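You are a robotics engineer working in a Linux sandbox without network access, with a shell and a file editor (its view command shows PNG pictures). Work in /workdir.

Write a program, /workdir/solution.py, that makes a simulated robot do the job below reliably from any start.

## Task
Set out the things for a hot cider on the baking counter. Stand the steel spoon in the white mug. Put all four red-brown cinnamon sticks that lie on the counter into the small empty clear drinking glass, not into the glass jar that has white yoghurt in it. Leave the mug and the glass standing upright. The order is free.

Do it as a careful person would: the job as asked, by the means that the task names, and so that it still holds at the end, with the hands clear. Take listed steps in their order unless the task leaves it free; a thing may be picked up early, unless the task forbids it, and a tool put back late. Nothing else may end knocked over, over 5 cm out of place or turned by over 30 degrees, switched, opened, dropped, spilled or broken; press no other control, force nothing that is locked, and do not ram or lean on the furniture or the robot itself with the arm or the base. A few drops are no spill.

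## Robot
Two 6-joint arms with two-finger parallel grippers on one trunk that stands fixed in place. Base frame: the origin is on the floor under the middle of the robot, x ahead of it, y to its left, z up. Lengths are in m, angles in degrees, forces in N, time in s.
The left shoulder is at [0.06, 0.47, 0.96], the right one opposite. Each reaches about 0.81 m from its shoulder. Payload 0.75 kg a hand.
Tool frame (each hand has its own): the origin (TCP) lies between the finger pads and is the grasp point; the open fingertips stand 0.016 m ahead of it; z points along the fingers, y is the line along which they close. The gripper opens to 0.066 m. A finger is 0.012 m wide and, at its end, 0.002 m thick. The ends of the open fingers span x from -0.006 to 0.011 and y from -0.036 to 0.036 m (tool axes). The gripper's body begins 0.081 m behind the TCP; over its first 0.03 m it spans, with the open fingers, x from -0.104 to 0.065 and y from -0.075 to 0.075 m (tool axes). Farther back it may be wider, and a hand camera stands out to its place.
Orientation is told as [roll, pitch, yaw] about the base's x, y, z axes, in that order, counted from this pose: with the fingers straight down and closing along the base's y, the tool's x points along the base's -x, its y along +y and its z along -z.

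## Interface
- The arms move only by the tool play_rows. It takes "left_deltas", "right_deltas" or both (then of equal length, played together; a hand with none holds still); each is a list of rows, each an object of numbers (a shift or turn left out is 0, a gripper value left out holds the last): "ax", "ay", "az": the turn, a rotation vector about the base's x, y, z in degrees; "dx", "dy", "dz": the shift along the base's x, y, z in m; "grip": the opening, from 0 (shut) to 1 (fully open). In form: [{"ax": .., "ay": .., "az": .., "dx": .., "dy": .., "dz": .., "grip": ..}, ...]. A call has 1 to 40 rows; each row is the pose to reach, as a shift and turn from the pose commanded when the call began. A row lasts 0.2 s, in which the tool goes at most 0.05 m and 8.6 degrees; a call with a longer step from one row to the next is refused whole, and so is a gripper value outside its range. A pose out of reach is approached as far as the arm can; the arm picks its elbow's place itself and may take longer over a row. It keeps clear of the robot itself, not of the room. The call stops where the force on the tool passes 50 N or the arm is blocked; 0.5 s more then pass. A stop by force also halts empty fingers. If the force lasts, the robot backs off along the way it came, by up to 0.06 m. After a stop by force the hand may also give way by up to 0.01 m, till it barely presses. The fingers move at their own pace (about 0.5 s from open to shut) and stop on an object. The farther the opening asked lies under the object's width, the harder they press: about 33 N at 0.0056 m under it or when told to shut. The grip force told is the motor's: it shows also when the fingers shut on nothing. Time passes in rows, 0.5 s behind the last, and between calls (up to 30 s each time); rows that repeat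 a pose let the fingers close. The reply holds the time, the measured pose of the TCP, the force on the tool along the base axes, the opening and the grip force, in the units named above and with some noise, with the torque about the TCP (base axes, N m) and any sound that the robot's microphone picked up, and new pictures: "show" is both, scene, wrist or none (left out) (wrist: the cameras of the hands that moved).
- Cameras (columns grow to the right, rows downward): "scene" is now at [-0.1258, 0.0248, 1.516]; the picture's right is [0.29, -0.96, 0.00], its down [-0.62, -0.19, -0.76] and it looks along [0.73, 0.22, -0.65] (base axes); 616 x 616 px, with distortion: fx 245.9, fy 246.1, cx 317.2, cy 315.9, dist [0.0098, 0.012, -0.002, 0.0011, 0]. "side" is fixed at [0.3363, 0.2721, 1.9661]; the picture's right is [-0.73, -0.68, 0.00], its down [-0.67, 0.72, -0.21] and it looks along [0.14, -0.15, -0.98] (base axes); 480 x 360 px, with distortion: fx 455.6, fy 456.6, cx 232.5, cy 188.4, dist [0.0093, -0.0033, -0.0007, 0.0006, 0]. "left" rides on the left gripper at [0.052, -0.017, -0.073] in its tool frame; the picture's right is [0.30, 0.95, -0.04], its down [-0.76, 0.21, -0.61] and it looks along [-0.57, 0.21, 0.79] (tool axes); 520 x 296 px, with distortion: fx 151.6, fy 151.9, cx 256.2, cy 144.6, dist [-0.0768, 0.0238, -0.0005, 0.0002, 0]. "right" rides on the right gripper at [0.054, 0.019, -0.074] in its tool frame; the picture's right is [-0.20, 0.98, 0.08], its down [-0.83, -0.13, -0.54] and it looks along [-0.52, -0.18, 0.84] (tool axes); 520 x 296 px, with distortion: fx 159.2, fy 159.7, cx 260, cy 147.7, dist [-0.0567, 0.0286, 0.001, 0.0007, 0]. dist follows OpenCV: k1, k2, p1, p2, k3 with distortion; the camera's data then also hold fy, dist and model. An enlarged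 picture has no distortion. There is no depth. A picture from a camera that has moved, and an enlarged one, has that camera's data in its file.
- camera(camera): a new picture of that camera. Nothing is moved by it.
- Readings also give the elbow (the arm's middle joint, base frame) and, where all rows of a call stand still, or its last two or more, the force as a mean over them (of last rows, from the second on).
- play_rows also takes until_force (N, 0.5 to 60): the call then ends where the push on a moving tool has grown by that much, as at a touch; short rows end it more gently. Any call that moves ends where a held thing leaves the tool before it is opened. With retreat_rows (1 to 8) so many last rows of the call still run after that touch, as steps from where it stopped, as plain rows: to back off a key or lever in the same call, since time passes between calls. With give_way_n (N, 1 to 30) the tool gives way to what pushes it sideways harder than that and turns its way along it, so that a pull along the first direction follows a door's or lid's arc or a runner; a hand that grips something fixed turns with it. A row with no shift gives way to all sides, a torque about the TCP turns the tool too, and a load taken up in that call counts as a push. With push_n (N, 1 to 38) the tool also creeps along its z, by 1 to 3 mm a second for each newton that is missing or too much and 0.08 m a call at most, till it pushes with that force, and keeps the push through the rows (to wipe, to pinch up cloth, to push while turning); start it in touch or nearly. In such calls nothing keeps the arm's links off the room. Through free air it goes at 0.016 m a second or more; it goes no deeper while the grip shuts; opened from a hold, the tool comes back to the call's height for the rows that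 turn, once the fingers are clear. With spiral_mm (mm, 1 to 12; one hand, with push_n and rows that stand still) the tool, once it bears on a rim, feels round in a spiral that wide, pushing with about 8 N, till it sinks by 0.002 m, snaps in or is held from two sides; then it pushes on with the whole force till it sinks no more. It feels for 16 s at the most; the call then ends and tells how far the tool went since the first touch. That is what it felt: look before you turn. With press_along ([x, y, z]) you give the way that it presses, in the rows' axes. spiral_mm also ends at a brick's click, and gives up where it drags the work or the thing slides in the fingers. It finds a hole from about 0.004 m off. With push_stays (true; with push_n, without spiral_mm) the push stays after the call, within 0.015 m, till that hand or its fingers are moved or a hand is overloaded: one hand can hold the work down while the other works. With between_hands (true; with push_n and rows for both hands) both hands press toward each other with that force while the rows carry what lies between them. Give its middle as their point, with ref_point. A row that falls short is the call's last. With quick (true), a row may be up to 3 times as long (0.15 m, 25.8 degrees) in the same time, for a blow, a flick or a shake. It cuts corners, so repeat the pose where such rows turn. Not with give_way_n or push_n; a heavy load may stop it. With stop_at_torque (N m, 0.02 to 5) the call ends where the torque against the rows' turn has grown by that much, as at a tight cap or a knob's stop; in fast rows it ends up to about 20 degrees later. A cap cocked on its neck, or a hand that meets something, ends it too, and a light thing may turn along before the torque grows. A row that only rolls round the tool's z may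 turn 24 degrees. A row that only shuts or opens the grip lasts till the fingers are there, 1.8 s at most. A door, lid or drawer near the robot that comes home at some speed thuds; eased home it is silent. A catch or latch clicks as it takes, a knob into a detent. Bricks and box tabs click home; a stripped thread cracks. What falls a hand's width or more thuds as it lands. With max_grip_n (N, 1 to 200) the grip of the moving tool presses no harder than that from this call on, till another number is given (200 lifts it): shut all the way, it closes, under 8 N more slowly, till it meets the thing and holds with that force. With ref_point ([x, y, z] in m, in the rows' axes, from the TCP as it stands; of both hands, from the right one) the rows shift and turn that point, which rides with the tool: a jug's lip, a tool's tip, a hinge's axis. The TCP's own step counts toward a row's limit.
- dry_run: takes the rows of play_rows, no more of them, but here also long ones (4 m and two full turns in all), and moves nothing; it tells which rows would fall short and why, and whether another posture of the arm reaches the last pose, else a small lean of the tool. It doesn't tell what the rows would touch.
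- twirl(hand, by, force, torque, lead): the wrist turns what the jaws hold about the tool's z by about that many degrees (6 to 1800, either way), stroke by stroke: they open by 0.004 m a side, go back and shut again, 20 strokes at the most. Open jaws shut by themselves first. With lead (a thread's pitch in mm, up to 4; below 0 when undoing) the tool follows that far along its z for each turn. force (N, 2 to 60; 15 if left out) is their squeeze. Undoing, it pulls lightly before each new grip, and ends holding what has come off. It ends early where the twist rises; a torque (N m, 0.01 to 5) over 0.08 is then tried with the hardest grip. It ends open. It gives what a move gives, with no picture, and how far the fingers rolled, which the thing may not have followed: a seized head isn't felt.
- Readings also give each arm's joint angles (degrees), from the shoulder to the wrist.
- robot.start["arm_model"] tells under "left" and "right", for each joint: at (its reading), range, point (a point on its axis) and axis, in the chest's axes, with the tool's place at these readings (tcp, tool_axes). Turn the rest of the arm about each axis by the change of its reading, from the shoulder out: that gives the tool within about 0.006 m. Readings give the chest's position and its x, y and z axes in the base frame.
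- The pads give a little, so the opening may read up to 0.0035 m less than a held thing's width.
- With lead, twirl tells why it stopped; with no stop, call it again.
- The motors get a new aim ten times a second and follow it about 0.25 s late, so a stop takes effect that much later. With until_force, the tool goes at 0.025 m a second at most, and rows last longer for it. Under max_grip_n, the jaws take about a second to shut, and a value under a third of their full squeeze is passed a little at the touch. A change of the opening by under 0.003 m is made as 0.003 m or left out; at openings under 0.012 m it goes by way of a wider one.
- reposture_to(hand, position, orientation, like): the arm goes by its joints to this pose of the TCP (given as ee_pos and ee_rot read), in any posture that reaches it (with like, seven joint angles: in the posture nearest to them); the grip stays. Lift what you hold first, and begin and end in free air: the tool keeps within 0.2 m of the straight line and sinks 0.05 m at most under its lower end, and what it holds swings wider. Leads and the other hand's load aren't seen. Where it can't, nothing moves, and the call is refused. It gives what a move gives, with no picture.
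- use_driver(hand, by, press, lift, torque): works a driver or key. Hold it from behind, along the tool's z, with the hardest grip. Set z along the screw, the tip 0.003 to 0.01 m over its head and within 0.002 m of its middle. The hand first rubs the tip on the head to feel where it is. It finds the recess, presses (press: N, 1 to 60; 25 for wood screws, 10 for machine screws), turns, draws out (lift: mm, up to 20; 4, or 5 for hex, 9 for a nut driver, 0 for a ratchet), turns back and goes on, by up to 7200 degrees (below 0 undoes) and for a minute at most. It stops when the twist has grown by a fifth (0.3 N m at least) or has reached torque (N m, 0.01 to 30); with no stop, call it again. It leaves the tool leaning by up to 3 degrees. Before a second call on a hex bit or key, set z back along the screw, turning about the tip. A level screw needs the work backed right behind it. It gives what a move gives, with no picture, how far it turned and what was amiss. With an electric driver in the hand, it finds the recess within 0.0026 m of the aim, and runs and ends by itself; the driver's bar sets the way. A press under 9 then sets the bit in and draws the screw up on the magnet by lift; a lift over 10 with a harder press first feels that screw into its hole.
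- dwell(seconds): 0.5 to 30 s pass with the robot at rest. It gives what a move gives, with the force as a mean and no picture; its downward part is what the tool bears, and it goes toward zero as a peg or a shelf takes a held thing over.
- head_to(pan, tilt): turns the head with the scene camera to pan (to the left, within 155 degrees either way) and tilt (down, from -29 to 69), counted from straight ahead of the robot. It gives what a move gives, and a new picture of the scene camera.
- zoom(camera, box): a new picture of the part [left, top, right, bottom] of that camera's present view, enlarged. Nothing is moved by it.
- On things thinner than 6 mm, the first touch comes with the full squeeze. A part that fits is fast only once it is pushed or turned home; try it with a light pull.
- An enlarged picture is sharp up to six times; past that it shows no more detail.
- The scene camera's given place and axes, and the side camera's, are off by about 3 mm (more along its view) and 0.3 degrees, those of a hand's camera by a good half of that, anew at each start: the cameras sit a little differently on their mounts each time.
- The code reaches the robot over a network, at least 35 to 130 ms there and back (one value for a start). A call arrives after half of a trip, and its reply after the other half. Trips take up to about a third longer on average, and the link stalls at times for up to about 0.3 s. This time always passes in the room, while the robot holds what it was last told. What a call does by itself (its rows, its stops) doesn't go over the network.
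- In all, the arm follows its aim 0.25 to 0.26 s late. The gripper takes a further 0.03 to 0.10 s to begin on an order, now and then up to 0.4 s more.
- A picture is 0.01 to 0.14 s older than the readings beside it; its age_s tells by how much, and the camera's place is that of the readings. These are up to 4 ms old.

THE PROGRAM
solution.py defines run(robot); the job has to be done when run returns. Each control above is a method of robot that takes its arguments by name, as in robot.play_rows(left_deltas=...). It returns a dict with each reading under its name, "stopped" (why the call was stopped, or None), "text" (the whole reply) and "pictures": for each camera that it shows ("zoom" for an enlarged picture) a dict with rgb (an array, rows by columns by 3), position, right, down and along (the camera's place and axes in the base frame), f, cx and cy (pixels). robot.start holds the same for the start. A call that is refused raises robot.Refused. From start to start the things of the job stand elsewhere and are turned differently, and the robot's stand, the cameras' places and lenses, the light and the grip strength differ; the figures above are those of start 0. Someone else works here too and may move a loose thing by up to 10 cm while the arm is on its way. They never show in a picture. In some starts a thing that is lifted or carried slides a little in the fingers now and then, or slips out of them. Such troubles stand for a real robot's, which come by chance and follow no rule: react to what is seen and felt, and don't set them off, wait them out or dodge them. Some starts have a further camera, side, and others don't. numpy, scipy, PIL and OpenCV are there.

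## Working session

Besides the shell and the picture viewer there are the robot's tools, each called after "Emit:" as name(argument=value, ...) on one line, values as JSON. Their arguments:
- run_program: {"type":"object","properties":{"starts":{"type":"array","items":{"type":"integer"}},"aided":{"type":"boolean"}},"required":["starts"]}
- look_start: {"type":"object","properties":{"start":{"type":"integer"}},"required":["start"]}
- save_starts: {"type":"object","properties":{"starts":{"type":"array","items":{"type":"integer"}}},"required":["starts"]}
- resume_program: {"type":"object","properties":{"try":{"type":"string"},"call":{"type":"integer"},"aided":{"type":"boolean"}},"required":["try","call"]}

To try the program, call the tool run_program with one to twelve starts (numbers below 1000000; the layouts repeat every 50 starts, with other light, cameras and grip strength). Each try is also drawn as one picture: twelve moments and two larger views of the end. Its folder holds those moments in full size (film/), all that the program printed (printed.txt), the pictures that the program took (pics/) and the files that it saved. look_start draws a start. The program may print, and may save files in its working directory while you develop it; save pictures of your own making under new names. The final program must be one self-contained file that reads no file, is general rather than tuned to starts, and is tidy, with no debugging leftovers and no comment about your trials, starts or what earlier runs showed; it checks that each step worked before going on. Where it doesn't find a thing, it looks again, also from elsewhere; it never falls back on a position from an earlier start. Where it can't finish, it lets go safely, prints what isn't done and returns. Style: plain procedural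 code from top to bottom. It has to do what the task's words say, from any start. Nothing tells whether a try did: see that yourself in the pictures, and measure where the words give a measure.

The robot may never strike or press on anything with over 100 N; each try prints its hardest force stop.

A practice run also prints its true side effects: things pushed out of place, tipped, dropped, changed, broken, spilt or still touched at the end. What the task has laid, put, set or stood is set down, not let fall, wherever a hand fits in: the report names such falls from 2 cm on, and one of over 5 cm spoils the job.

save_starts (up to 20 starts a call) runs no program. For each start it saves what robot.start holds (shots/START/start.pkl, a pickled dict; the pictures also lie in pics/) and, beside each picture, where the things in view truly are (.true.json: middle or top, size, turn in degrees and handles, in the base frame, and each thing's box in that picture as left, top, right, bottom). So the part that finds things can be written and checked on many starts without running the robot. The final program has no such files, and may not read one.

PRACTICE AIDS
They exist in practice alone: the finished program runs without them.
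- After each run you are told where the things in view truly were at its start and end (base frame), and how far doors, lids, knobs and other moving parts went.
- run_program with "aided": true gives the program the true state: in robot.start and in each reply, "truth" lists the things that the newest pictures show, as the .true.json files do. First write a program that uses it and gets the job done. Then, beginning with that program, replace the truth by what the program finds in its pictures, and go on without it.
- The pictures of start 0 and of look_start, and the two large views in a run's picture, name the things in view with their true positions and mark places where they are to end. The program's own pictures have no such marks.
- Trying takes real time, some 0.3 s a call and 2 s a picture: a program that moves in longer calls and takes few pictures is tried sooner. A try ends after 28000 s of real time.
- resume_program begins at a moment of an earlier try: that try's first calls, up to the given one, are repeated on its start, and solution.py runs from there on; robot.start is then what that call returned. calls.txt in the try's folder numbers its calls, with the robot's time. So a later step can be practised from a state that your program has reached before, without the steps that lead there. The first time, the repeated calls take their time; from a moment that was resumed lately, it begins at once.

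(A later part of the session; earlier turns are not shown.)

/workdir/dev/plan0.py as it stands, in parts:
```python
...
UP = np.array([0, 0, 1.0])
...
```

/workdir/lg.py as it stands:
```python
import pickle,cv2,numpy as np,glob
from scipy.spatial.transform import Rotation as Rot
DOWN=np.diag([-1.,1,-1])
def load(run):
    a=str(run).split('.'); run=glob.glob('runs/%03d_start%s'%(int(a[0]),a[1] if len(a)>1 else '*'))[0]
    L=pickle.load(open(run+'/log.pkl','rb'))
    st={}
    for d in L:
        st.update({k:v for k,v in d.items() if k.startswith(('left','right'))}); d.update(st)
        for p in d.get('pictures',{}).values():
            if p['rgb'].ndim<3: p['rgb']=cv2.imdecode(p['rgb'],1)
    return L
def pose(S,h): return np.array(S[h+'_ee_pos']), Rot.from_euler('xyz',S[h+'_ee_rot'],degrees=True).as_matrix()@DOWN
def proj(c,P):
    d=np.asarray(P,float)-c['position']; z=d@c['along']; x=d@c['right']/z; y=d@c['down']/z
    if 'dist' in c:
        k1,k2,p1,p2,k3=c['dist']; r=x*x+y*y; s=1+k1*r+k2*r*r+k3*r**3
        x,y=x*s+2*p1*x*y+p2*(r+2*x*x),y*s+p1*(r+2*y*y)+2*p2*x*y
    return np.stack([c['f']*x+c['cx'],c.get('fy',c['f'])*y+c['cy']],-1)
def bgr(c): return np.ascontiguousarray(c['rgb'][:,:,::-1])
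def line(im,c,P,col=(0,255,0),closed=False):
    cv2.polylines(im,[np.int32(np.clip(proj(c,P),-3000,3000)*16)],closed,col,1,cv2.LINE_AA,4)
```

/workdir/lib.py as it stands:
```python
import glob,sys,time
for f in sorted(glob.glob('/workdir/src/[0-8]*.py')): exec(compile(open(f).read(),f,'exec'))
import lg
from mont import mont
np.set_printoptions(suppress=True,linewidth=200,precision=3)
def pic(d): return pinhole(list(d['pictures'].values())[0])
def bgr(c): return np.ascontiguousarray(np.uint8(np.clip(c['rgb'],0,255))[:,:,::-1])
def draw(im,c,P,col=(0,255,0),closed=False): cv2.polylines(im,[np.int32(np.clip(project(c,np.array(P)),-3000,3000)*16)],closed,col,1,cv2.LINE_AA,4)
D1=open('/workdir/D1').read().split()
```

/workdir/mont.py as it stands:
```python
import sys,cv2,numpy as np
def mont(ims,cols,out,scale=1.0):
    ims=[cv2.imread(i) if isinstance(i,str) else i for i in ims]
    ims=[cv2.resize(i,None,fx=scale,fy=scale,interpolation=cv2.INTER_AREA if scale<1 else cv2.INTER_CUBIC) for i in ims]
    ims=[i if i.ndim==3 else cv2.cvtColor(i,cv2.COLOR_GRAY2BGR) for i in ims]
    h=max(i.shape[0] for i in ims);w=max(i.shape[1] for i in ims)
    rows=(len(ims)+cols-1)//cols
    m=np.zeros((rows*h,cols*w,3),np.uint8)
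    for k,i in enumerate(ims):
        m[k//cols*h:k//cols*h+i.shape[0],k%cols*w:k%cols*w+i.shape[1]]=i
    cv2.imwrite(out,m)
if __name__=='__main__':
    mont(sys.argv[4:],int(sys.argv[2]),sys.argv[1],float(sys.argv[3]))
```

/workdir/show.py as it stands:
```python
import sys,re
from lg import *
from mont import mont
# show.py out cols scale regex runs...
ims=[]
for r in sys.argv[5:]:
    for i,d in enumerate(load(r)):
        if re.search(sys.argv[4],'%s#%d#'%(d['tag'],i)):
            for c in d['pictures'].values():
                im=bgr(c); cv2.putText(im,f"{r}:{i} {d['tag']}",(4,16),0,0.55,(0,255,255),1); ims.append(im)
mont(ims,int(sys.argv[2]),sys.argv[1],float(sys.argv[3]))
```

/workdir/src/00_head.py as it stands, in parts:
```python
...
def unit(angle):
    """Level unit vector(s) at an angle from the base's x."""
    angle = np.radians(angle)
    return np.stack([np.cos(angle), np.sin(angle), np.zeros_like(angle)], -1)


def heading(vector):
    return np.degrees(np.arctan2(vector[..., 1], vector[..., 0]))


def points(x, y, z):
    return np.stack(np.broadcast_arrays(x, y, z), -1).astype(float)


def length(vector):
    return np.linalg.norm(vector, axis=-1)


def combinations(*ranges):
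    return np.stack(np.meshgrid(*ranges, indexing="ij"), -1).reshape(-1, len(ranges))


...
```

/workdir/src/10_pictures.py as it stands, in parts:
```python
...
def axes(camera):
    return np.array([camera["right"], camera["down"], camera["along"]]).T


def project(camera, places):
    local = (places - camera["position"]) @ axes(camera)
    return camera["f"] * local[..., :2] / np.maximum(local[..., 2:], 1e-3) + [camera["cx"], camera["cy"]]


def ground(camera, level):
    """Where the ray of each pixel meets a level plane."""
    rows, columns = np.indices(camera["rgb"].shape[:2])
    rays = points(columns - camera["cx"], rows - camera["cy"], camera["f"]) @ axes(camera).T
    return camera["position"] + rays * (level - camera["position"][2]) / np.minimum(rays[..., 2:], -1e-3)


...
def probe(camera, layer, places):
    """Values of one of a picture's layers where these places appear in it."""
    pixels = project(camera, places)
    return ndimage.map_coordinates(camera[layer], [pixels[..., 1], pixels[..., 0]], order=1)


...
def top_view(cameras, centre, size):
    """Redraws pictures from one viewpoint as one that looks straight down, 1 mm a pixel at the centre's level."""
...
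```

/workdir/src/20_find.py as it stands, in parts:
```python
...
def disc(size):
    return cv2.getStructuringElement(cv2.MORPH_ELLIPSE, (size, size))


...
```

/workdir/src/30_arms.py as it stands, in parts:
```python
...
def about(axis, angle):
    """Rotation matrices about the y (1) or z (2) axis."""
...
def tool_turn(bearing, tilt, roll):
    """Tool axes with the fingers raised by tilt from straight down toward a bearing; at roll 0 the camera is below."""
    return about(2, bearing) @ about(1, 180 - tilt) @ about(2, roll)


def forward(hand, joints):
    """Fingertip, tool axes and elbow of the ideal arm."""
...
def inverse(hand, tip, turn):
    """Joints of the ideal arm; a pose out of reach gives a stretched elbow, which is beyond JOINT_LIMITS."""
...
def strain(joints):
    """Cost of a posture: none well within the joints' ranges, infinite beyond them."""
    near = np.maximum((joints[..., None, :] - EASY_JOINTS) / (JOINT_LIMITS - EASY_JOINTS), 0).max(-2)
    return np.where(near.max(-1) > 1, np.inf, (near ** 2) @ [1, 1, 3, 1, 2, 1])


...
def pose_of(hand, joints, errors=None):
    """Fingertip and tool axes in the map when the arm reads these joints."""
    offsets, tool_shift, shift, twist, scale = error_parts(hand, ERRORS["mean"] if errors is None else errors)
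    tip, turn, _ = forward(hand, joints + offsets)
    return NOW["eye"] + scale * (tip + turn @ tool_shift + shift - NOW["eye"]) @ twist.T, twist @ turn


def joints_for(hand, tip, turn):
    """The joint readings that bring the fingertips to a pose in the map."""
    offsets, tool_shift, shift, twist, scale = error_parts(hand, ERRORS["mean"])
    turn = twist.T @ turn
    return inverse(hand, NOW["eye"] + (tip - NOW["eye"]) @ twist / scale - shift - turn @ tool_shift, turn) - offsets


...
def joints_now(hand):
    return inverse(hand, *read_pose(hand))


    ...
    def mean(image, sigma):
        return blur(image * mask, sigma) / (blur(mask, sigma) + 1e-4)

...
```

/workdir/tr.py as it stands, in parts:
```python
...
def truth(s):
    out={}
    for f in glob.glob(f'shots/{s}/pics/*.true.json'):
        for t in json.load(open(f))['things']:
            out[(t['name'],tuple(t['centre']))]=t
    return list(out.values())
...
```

```bash
cd /workdir && cat > src/40_plan.py <<'E'


# ---------------------------------------------------------------- planning

# The hand as balls (place in tool axes from the fingertips, radius).
BODY = np.array([[x, y, -0.111, 0.017] for x in (-0.008, 0.014) for y in (-0.064, -0.032, 0, 0.032, 0.064)]
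                + [[x, y, -0.066, 0.016] for x in (-0.017, 0.017) for y in (-0.025, 0.025)]
                + [[0.056, y, -0.099, 0.015] for y in (-0.018, 0.018)]
                + [[-0.085, 0, -0.134, 0.035], [-0.045, 0, -0.15, 0.02]]
                + [[0, 0, -0.146, 0.035], [0, 0, -0.18, 0.037], [0, 0, -0.216, 0.042]])
ROOM_CORNER, ROOM_CELL, ROOM_CELLS = np.array([0.15, -0.7, FLOOR]), 0.01, (80, 140, 50)
GRASP_TILTS = {"stick": (45, 38, 30), "spoon": (15, 5, 25, -5, -15)}
VESSEL_OF = {"stick": "glass", "spoon": "mug"}
INNER_BOTTOM = 0.006


def finger_edges(gap):
    """Points along the outer edges of the fingers, which widen and thicken from their tips."""
    return np.array([[x * (0.0055 + 0.41 * back), y * (gap / 2 + 0.002 + 0.42 * back), -back]
                     for back in np.arange(0, 0.051, 0.005) for x in (-1, 1) for y in (-1, 1)])


def carried(local, tip, turn):
    """Where points that ride with the tool are, for each of its poses."""
    return tip[..., None, :] + local @ np.swapaxes(turn, -1, -2)


def spine(thing):
    """Points along a stick or the spoon, with its half width at each."""
    shares = np.linspace(-0.45, 0.45, 9)
    widths = np.where(shares > 0.2, 0.018, 0.007) if thing["kind"] == "spoon" else np.full(9, 0.006)
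    return thing["centre"] + np.outer(shares * thing["length"], unit(thing["yaw"])), widths


def posts_of(things):
    """Things as upright cylinders: x, y, radius and top."""
    posts = [np.zeros((0, 4))]
    for thing in things:
        if "size" in thing:
            posts.append([[*thing["centre"][:2], thing["size"][0], FLOOR + thing["size"][1]]])
            posts += [[[x, y, 0.012, z + 0.008]] for x, y, z in thing.get("handle", [])]
        else:
            places, widths = spine(thing)
            posts.append(np.column_stack([places[:, :2], widths, places[:, 2] + 0.011]))
    return np.vstack(posts)


def room_round(scene, places, skip=None):
    """Distance from places to the nearest thing on the counter, but for the thing skip."""
    room = ndimage.map_coordinates(scene["room"], np.moveaxis((places - ROOM_CORNER) / ROOM_CELL, -1, 0),
                                   order=1, mode="nearest")
    for x, y, radius, top in posts_of(thing for thing in scene["things"] if thing is not skip):
        beside, above = np.hypot(places[..., 0] - x, places[..., 1] - y) - radius, places[..., 2] - top
        room = np.minimum(room, np.where((beside > 0) & (above > 0), np.hypot(beside, above), np.maximum(beside, above)))
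    return room


def body_room(scene, hand, joints):
    """How far the gripper's body and the forearm stay from things and from the counter."""
    tip, turn = pose_of(hand, joints)
    balls = carried(BODY[:, :3], tip, turn)
    forearm = balls[..., -1:, :] + (forward(hand, joints)[2][..., None, :] - balls[..., -1:, :]) * [[0.2], [0.4], [0.6]]
    balls, radii = np.concatenate([balls, forearm], -2), np.r_[BODY[:, 3], [0.035] * 3]
    return (np.minimum(room_round(scene, balls), balls[..., 2] - FLOOR + 0.012) - radii).min(-1)


def tightness(room, wanted):
    return 9 * np.maximum(1 - room / wanted, 0) ** 2


def pose_cost(scene, hand, tip, turn, hover):
    """Cost of going straight down into poses from hover above them."""
    low, high = joints_for(hand, tip, turn), joints_for(hand, tip + hover, turn)
    cost = np.where(abs(high - low).max(-1) < 60, np.maximum(strain(low), strain(high)), np.inf)
    reached = np.isfinite(cost)
    cost[reached] += tightness(body_room(scene, hand, np.stack([low[reached], high[reached]])).min(0), 0.03)
    return cost


def grasp_poses(thing, centres, yaws, grasps):
    """Tool poses for grasps: rows of tilt, skew against the thing's length, and distance back from its middle."""
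    tilt, skew, back = np.moveaxis(grasps, -1, 0)
    tips = centres - unit(yaws) * back[..., None] + UP * 0.0055 * abs(np.sin(np.radians(tilt)))[..., None]
    return tips, tool_turn(yaws + skew, tilt, 0)


def opening_for(skew):
    return 0.028 + 0.0003 * abs(skew)


def grasp_cost(scene, hand, thing, centres, yaws, grasps):
    """Cost of the hand's being at the counter with a thing that lies at these centres and points along these yaws."""
    tips, turns = grasp_poses(thing, centres, yaws, grasps)
    cost = pose_cost(scene, hand, tips, turns, 0.06 * UP) + (grasps[..., 1] / 17) ** 2
    reached = np.isfinite(cost)
    fingers = carried(finger_edges(opening_for(0)), tips[reached], turns[reached])
    cost[reached] += 0.3 * tightness(room_round(scene, fingers, thing).min(-1), 0.006)
    return cost


def load_of(thing, grasp):
    """The held thing: its free end in tool axes from the fingertips, and the direction toward that end."""
    tip, turn = grasp_poses(thing, np.zeros(3), 0, grasp * [1, 0, 1])
    return {"kind": thing["kind"], "length": thing["length"], "along": unit(0) @ turn,
            "end": (points(thing["length"] / 2, 0, 0.005) - tip) @ turn}


def load_points(load):
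    """Points along the edges of the held thing, in tool axes."""
    backs = np.linspace(0, load["length"], 15)
    widths = np.full(15, 0.006)
    if load["kind"] == "spoon":
        widths = np.interp(backs / load["length"], [0, 0.07, 0.15, 0.23, 0.31], [0.006, 0.017, 0.02, 0.017, 0.006])
    face = np.cross(load["along"], [0, 1, 0])
    return np.vstack([load["end"] - np.outer(backs, load["along"]) + np.outer(widths, [0, y, 0]) + 0.004 * x * face
                      for x in (-1, 1) for y in (-1, 1)])


def wall_room(vessel, places):
    """How far places, told from the middle of a vessel's foot, stay inside or above its wall."""
    radius, height = vessel["size"]
    out, above = length(places[..., :2]), places[..., 2] - height
    inner = radius * (0.92 + 0.17 * np.minimum(above, 0) / height if vessel["kind"] == "glass" else 0.88)
    return np.where(above > 0, np.hypot(np.maximum(np.maximum(inner - out, out - radius), 0), above), inner - out)


def deepest_tip(vessel, load, turn):
    """The fingertips' place, told from the vessel's foot, that brings the load lowest; and its cost."""
    end = turn @ load["end"]
    ends = combinations(np.arange(-0.024, 0.025, 0.002), [0], INNER_BOTTOM + np.arange(0.002, 0.045, 0.002))
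    local = np.vstack([finger_edges(0.014), load_points(load)]) @ turn.T
    room = wall_room(vessel, (ends - end)[:, None] + local).min(-1)
    cost = tightness(room, 0.011) + ((ends[:, 2] - INNER_BOTTOM) / 0.02) ** 2 - 10 * room
    return ends[cost.argmin()] - end, cost.min()


def plan_put(scene, hand, load):
    """The best way for a hand to stand its load in the vessel."""
    vessel, plans = scene[VESSEL_OF[load["kind"]]], []
    bearings = np.arange(-120, 121, 4)
    for tilt in range(15, 91, 5):
        along = tool_turn(0, tilt, 180) @ load["along"]
        lean = np.degrees(np.arctan2(along[0], -along[2]))
        if abs(lean) < 27:
            tip, cost = deepest_tip(vessel, load, tool_turn(0, tilt, 180))
            turns, tips = tool_turn(bearings, tilt, 180), vessel["centre"] + about(2, bearings) @ tip
            hovers = vessel["centre"] + UP * (vessel["size"][1] + 0.02) - turns @ load["end"]
            costs = pose_cost(scene, hand, tips, turns, hovers - tips) + cost + (lean / 30) ** 2 + (bearings / 150) ** 2
            best = costs.argmin()
            plans.append({"cost": costs[best], "tip": tips[best], "turn": turns[best], "hover": hovers[best],
                          "bearing": bearings[best], "tilt": tilt})
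    return min(plans, key=lambda plan: plan["cost"], default={"cost": np.inf})


def end_grasps(scene, hand, thing):
    """The grasps with which a hand can stand the thing in its vessel, and what that will cost."""
    back = thing["length"] / 2 - 0.013 if thing["kind"] == "stick" else scene["mug"]["size"][1] + 0.03 - thing["length"] / 2
    grasps = combinations(GRASP_TILTS[thing["kind"]], [0], [back])
    if (hand, thing["kind"]) not in scene:
        scene[hand, thing["kind"]] = np.array([plan_put(scene, hand, load_of(thing, grasp))["cost"] for grasp in grasps])
    return grasps, scene[hand, thing["kind"]] + ((grasps[:, 0] - grasps[0, 0]) / 15) ** 2


def direct_plans(scene, thing, centres, yaws, skews):
    """Cost, hand, yaw and grasp of the best one-handed way into the vessel from each of these places."""
    ends, costs, choices = (0, 180) if thing["kind"] == "stick" else (0,), [], []
    for hand in HANDS:
        grasps, put_costs = end_grasps(scene, hand, thing)
        index, skew, end = combinations(np.arange(len(grasps)), skews, ends).T
        grasps = grasps[index] + np.outer(skew, [0, 1, 0])
        costs.append(grasp_cost(scene, hand, thing, centres[:, None], yaws[:, None] + end, grasps) + put_costs[index])
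        choices += [(hand, *choice) for choice in zip(end, grasps)]
    return [(row.min(), *choices[row.argmin()]) for row in np.hstack(costs)]


def plan_direct(scene, thing):
    skews = (0, -12, 12, -24, 24) if thing["kind"] == "stick" else (0, -10, 10)
    cost, hand, end, grasp = direct_plans(scene, thing, thing["centre"][None], np.array([thing["yaw"]]), skews)[0]
    return {"cost": cost, "thing": thing, "hand": hand, "end": end, "grasp": grasp}


def free_places(scene, thing):
    """Centres and yaws at which the thing could lie on the bare counter between the arms."""
    x, y, yaws = combinations(np.arange(0.3, 0.6, 0.03), np.arange(-0.36, 0.37, 0.04), np.arange(0, 360, 15)).T
    places = points(x, y, FLOOR + 0.005)[:, None] + unit(yaws)[:, None] * np.linspace(-0.5, 0.5, 7)[:, None] * thing["length"]
    free = (room_round(scene, places, thing) > 0.035) & (probe(scene["view"], "behind", places) > 0.04)
    return points(x, y, FLOOR)[free.all(-1)], yaws[free.all(-1)]


def plan_relay(scene, thing):
    """The best way to lay a thing down elsewhere, so that it can then be taken as the vessel needs it."""
    centres, yaws = free_places(scene, thing)
    onward = np.array([plan[0] for plan in direct_plans(scene, thing, centres, yaws, (0,))])
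    handy = np.argsort(onward)[:400]
    centres, yaws, onward = centres[handy], yaws[handy], onward[handy] + 2 * length(centres[handy] - thing["centre"])
    is_stick, best = thing["kind"] == "stick", {"cost": np.inf}
    for hand in HANDS:
        for end, tilt in combinations((0, 180), (-30, -15, 0, 15, 30, 45) if is_stick else (-25, -12, 0, 12, 25)):
            grasps = combinations([tilt], (0, -15, 15, -28, 28) if is_stick else (0, -10, 10), [0.0])
            taking = grasp_cost(scene, hand, thing, thing["centre"], thing["yaw"] + end, grasps)
            if taking.min() < best["cost"] and len(centres):
                laying = onward + grasp_cost(scene, hand, thing, centres, yaws + end, grasps[0])
                cost = taking.min() + laying.min() + (tilt / (90 if is_stick else 25)) ** 2
                if cost < best["cost"]:
                    best = {"cost": cost, "thing": thing, "hand": hand, "end": end, "grasp": grasps[taking.argmin()],
                            "lay": grasp_poses(thing, centres[laying.argmin()], yaws[laying.argmin()] + end, grasps[0])}
    return best


def plan_route(scene, hand, goal, load=None):
    """Postures from the present one to a goal, arching up and toward the shoulder as far as is needed."""
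    ends = np.array([joints_now(hand), goal])
    share = np.linspace(0, 1, 25)[:, None]
    arch = np.minimum(np.minimum(share, 1 - share) / 0.22, 1)
    share = np.clip(1.25 * share - 0.125, 0, 1)
    tips, turns, _ = forward(hand, ends * [0, 1, 1, 1, 1, 1])
    wrists = tips - WRIST_TO_TIP * turns[..., 2]
    detours = combinations([0.05, 0, -0.05, -0.11, -0.18], [0], [0, 0.03, 0.06, 0.1, 0.15, 0.22])
    wrists = wrists[0] + share * (wrists[1] - wrists[0]) + arch * detours[:, None]
    routes = np.tile(ends[0] + share * (ends[1] - ends[0]), (len(detours), 1, 1))
    routes[..., 1:3] = inverse(hand, wrists + WRIST_TO_TIP * UP, np.eye(3))[..., 1:3]
    routes[..., 2] = np.maximum(routes[..., 2], min(40, *ends[:, 2]))
    between = routes[:, 2:-2]
    low = finger_edges(0.03)[::5] if load is None else np.vstack([finger_edges(0.01)[::5], load_points(load)[::7]])
    low = carried(low, *pose_of(hand, between))
    low_room = np.minimum(room_round(scene, low), low[..., 2] - FLOOR).min(-1)
    cost = tightness(np.minimum(body_room(scene, hand, between), low_room), 0.05) + np.minimum(strain(between), 20) / 5
    if load is not None:
        cost += 3 * np.clip(1 - probe(scene["view"], "behind", points(low[..., 0], low[..., 1], FLOOR)).mean(-1) / 0.06, 0, 1)
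    return routes[(cost.mean(1) + 0.3 * cost.max(1) + 4 * length(detours)).argmin(), 1:]


def plan_show(scene, hand, load, put):
    """A pose on the way to the vessel in which the scene camera sees the load from the side, and the vessel too."""
    x, y, bearing = combinations(np.arange(0.3, 0.62, 0.03), np.arange(-0.48, 0.49, 0.04), np.arange(-90, 91, 10)).T
    tips, turns = points(x, y, put["hover"][2] + 0.01), tool_turn(bearing, put["tilt"], 180)
    ends, sight = tips + turns @ load["end"], heading(tips - NOW["eye"])
    side = 1 if hand == "left" else -1
    apart = side * (sight - heading(scene[VESSEL_OF[load["kind"]]]["centre"] - NOW["eye"]))
    cost = pose_cost(scene, hand, tips, turns, 0) + tightness(room_round(scene, ends), 0.05)
    cost += tightness(side * (sight - bearing), 65) + tightness(apart, 13)
    cost += 0.3 * tightness(probe(scene["view"], "behind", points(x, y, FLOOR)), 0.09)
    cost += 3 * length(tips - put["hover"]) + (abs(joints_for(hand, tips, turns) - joints_for(hand, put["hover"], put["turn"])).max(-1) / 100) ** 2
    return tips[cost.argmin()], turns[cost.argmin()]
E
cat > src/50_survey.py <<'E'


# ---------------------------------------------------------------- the scene

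def map_room(view, things):
    """For each cell of the room over the counter, its distance from what stands there apart from the known things."""
    covered = np.uint8((view["bare"] == 0) & (view["behind"] > 0) & (view["rgb"].max(-1) > 0))
    for x, y, radius, top in posts_of(things):
        shell = np.vstack([points(x, y, z) + (radius + 0.005) * unit(np.arange(0, 360, 20)) for z in (FLOOR, top)])
        cv2.fillConvexPoly(covered, cv2.convexHull(np.int32(project(view, shell))), 0)
    labels, _ = ndimage.label(covered)
    covered[(np.bincount(labels.ravel()) < 700)[labels]] = 0
    view["covered"] = np.float32(cv2.morphologyEx(cv2.morphologyEx(covered, cv2.MORPH_CLOSE, disc(55)), cv2.MORPH_OPEN, disc(21)))
    cells = ROOM_CORNER + ROOM_CELL * np.moveaxis(np.indices(ROOM_CELLS), 0, -1)
    solid = np.logical_and.accumulate(probe(view, "covered", cells) > 0.5, -1)
    return ROOM_CELL * (ndimage.distance_transform_edt(~solid) - 0.5)
E
cat > t11.py <<'E'
from lib import *; import pickle,tr
NOW['eye']=np.array([-0.125,0,1.516])
for s in range(20):
    T=tr.truth(s); t0=time.time()
    M=min((t for t in T if t['name']=='mug'),key=lambda t:abs(t['centre'][1])); mc=np.array(M['centre'])-unit(M['yaw'])*(M['size'][0]-M['size'][1])/2
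    G=[t for t in T if t['name']=='glass'][0]
    mug=dict(kind='mug',centre=points(*mc[:2],FLOOR),size=np.array([M['size'][1]/2,M['size'][2]])); mug['handle']=[mug['centre']+unit(M['yaw'])*mug['size'][0]*1.65+UP*0.08]
    glass=dict(kind='glass',centre=points(*G['centre'][:2],FLOOR),size=np.array([G['size'][1]/2,G['size'][2]]))
    flat=[dict(kind=t['name'].split()[-1],centre=points(*t['centre'][:2],FLOOR),yaw=t['yaw'],length=t['size'][0]) for t in T if t['name'] in('spoon','cinnamon stick')]
    flat.sort(key=lambda t:t['kind'])
    v=top_view([dict(position=NOW['eye'],right=unit(-90),down=unit(180),along=-UP,f=1,cx=1,cy=1,rgb=np.zeros((3,3,3),np.uint8))],np.array([0.55,0,FLOOR]),(800,1400))
    v['behind']=ground(v,FLOOR)[...,0]-min(t['centre'][0] for t in flat)+0.035
    scene=dict(view=v,room=np.ones(ROOM_CELLS),glass=glass,mug=mug,things=[glass,mug]+flat); o=[]
    for t in flat:
        p=plan_direct(scene,t); txt='%s %.1f t%d s%d'%(p['hand'][0],p['cost'],*p['grasp'][:2])
        if p['cost']<99 and len(o)<2:
            ld=load_of(t,p['grasp']); q=plan_put(scene,p['hand'],ld); txt+=' [%.1f b%d t%d drop %d]'%(q['cost'],q['bearing'],q['tilt'],((q['tip']+q['turn']@ld['end'])[2]-FLOOR-0.006)*1000)
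        if p['cost']>4: r=plan_relay(scene,t); txt+=' R%s %.1f'%(r.get('hand','-')[0],r['cost'])
        o.append(txt)
    print(s,' | '.join(o),'%.0fs'%(time.time()-t0))
E
python3 t11.py
```

```text
0 l inf t15 s0 R- inf | l 1.7 t45 s0 [1.7 b0 t40 drop 24] | l 1.7 t45 s0 | l 3.6 t38 s0 | l 4.0 t38 s0 1s
1 r 2.1 t25 s0 [1.7 b68 t80 drop 2] | l 4.9 t38 s0 [3.0 b-24 t45 drop 30] Rl 2.9 | l 2.7 t45 s0 | l 3.3 t45 s12 | l 3.8 t45 s12 2s
2 r -0.1 t15 s0 [-0.2 b0 t75 drop 2] | l 1.8 t45 s-12 [1.2 b-16 t30 drop 18] | l 1.2 t45 s0 | l 2.0 t45 s-12 | l 3.2 t38 s0 1s
3 r -0.1 t15 s0 [-0.1 b20 t80 drop 2] | l 3.5 t38 s0 [2.0 b0 t35 drop 26] | l 2.0 t45 s-12 | l 3.2 t38 s-12 | l 3.0 t38 s0 1s
4 r -0.1 t15 s0 [-0.1 b0 t75 drop 2] | l 5.2 t38 s0 [3.5 b-16 t50 drop 35] Rl 3.5 | l 3.9 t45 s12 | l 5.0 t38 s0 Rl 3.4 | l 3.8 t38 s0 3s
5 r -0.2 t15 s0 [-0.2 b0 t75 drop 2] | l 5.5 t38 s0 [3.0 b-4 t35 drop 32] Rl 2.7 | l 2.4 t45 s0 | l 4.7 t38 s0 Rl 2.5 | l 2.4 t45 s0 3s
6 r -0.1 t15 s0 [-0.1 b4 t75 drop 2] | l 3.6 t38 s0 [3.0 b-20 t45 drop 34] | l 2.9 t45 s0 | l 2.9 t45 s0 | l 3.1 t45 s0 1s
7 r -0.2 t15 s0 [-0.2 b0 t75 drop 1] | l 5.2 t30 s-12 [3.4 b0 t40 drop 31] Rl 2.8 | l 2.7 t45 s12 | l 1.9 t45 s0 | r 6.6 t45 s0 Rl 12.4 3s
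8 r -0.1 t15 s0 [-0.1 b20 t80 drop 1] | r 8.8 t38 s-12 [6.7 b44 t75 drop 42] Rl 1.2 | l 1.1 t45 s0 | l 1.1 t45 s0 | l 2.6 t38 s0 2s
9 r -0.1 t15 s0 [-0.1 b0 t75 drop 2] | l 3.9 t38 s0 [3.4 b-16 t45 drop 36] | l 3.3 t45 s0 | l 5.2 t38 s12 Rl 3.2 | l 4.3 t38 s0 Rl 3.7 2s
10 r -0.1 t15 s0 [-0.1 b0 t75 drop 2] | r 2.8 t38 s0 [1.7 b16 t55 drop 26] | r 2.1 t45 s-12 | l 13.9 t30 s0 Rl 1.8 | r 3.7 t30 s0 2s
11 r -0.1 t15 s0 [-0.1 b0 t75 drop 2] | l 3.2 t45 s12 [2.7 b-20 t35 drop 32] | l 5.1 t38 s0 Rl 2.7 | l 2.7 t45 s0 | r 7.5 t38 s0 Rr 20.1 3s
12 r -0.1 t15 s0 [-0.1 b8 t75 drop 2] | l 1.7 t45 s0 [1.7 b-8 t30 drop 24] | l 4.4 t30 s0 Rl 1.9 | l 2.2 t45 s12 | l 2.8 t38 s0 2s
13 r -0.1 t15 s0 [-0.1 b0 t75 drop 2] | l 3.3 t38 s0 [2.4 b-28 t50 drop 28] | l 3.1 t38 s12 | l 2.3 t45 s0 | l 3.6 t38 s-12 1s
14 r 0.7 t5 s0 [0.3 b60 t90 drop 1] | l 5.3 t38 s0 [5.1 b-16 t55 drop 44] Rl 5.9 | l 5.3 t38 s0 Rl 5.5 | l 7.2 t45 s12 Rl 6.9 | l 8.2 t38 s12 Rl 14.6 3s
15 r -0.1 t15 s0 [-0.1 b0 t75 drop 2] | l 2.7 t45 s0 [2.6 b0 t35 drop 31] | l 3.2 t45 s12 | l 2.6 t45 s0 | l 3.9 t38 s0 1s
16 r -0.2 t15 s0 [-0.2 b0 t75 drop 2] | l 3.7 t30 s0 [2.4 b-16 t60 drop 28] | l 1.5 t45 s0 | l 1.5 t45 s0 | l 2.4 t38 s12 1s
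17 r -0.1 t15 s0 [-0.1 b0 t75 drop 1] | l 9.3 t30 s0 [4.6 b-8 t45 drop 42] Rr 3.9 | l 5.5 t45 s12 Rl 3.7 | l 3.6 t45 s0 | r 10.2 t30 s0 R- inf 3s
18 r -0.2 t15 s0 [-0.2 b8 t75 drop 1] | l 2.3 t45 s-12 [1.2 b-12 t35 drop 19] | l 2.7 t38 s0 | l 1.2 t45 s0 | l 1.7 t45 s12 1s
19 r -0.2 t15 s0 [-0.2 b0 t75 drop 1] | l 4.4 t45 s-12 [3.9 b-24 t35 drop 37] Rl 3.9 | l 5.4 t38 s0 Rl 4.1 | l 3.9 t45 s0 | l 6.8 t38 s12 Rl 7.2 4s
```

```bash
cd /workdir && python3 -c "
import lg
for r in (2,3):
    print([(i,d['tag']) for i,d in enumerate(lg.load(r)) if d['pictures']])
"; python3 show.py v/m1.png 3 0.85 '^(stick_scene|spoon_scene|stick_putscene)#' 5.10 5.3 && python3 -c "
import cv2; i=cv2.imread('/workdir/v/m1.png'); cv2.imwrite('/workdir/v/m1.png',i[:1048])"
```

```text
[(0, 'start'), (2, 'head'), (3, 'z1'), (4, 'z2'), (5, 'z3'), (8, 'g0'), (11, 'g1'), (14, 'g2'), (17, 'g3'), (20, 'g4'), (24, 'g5'), (27, 'g6'), (30, 'h0'), (31, 'hz0'), (33, 'h1'), (34, 'hz1'), (36, 'h2'), (37, 'hz2'), (39, 'h3'), (40, 'hz3'), (42, 'h4'), (43, 'hz4'), (45, 'h5'), (46, 'hz5')]
[(0, 'start')]
```

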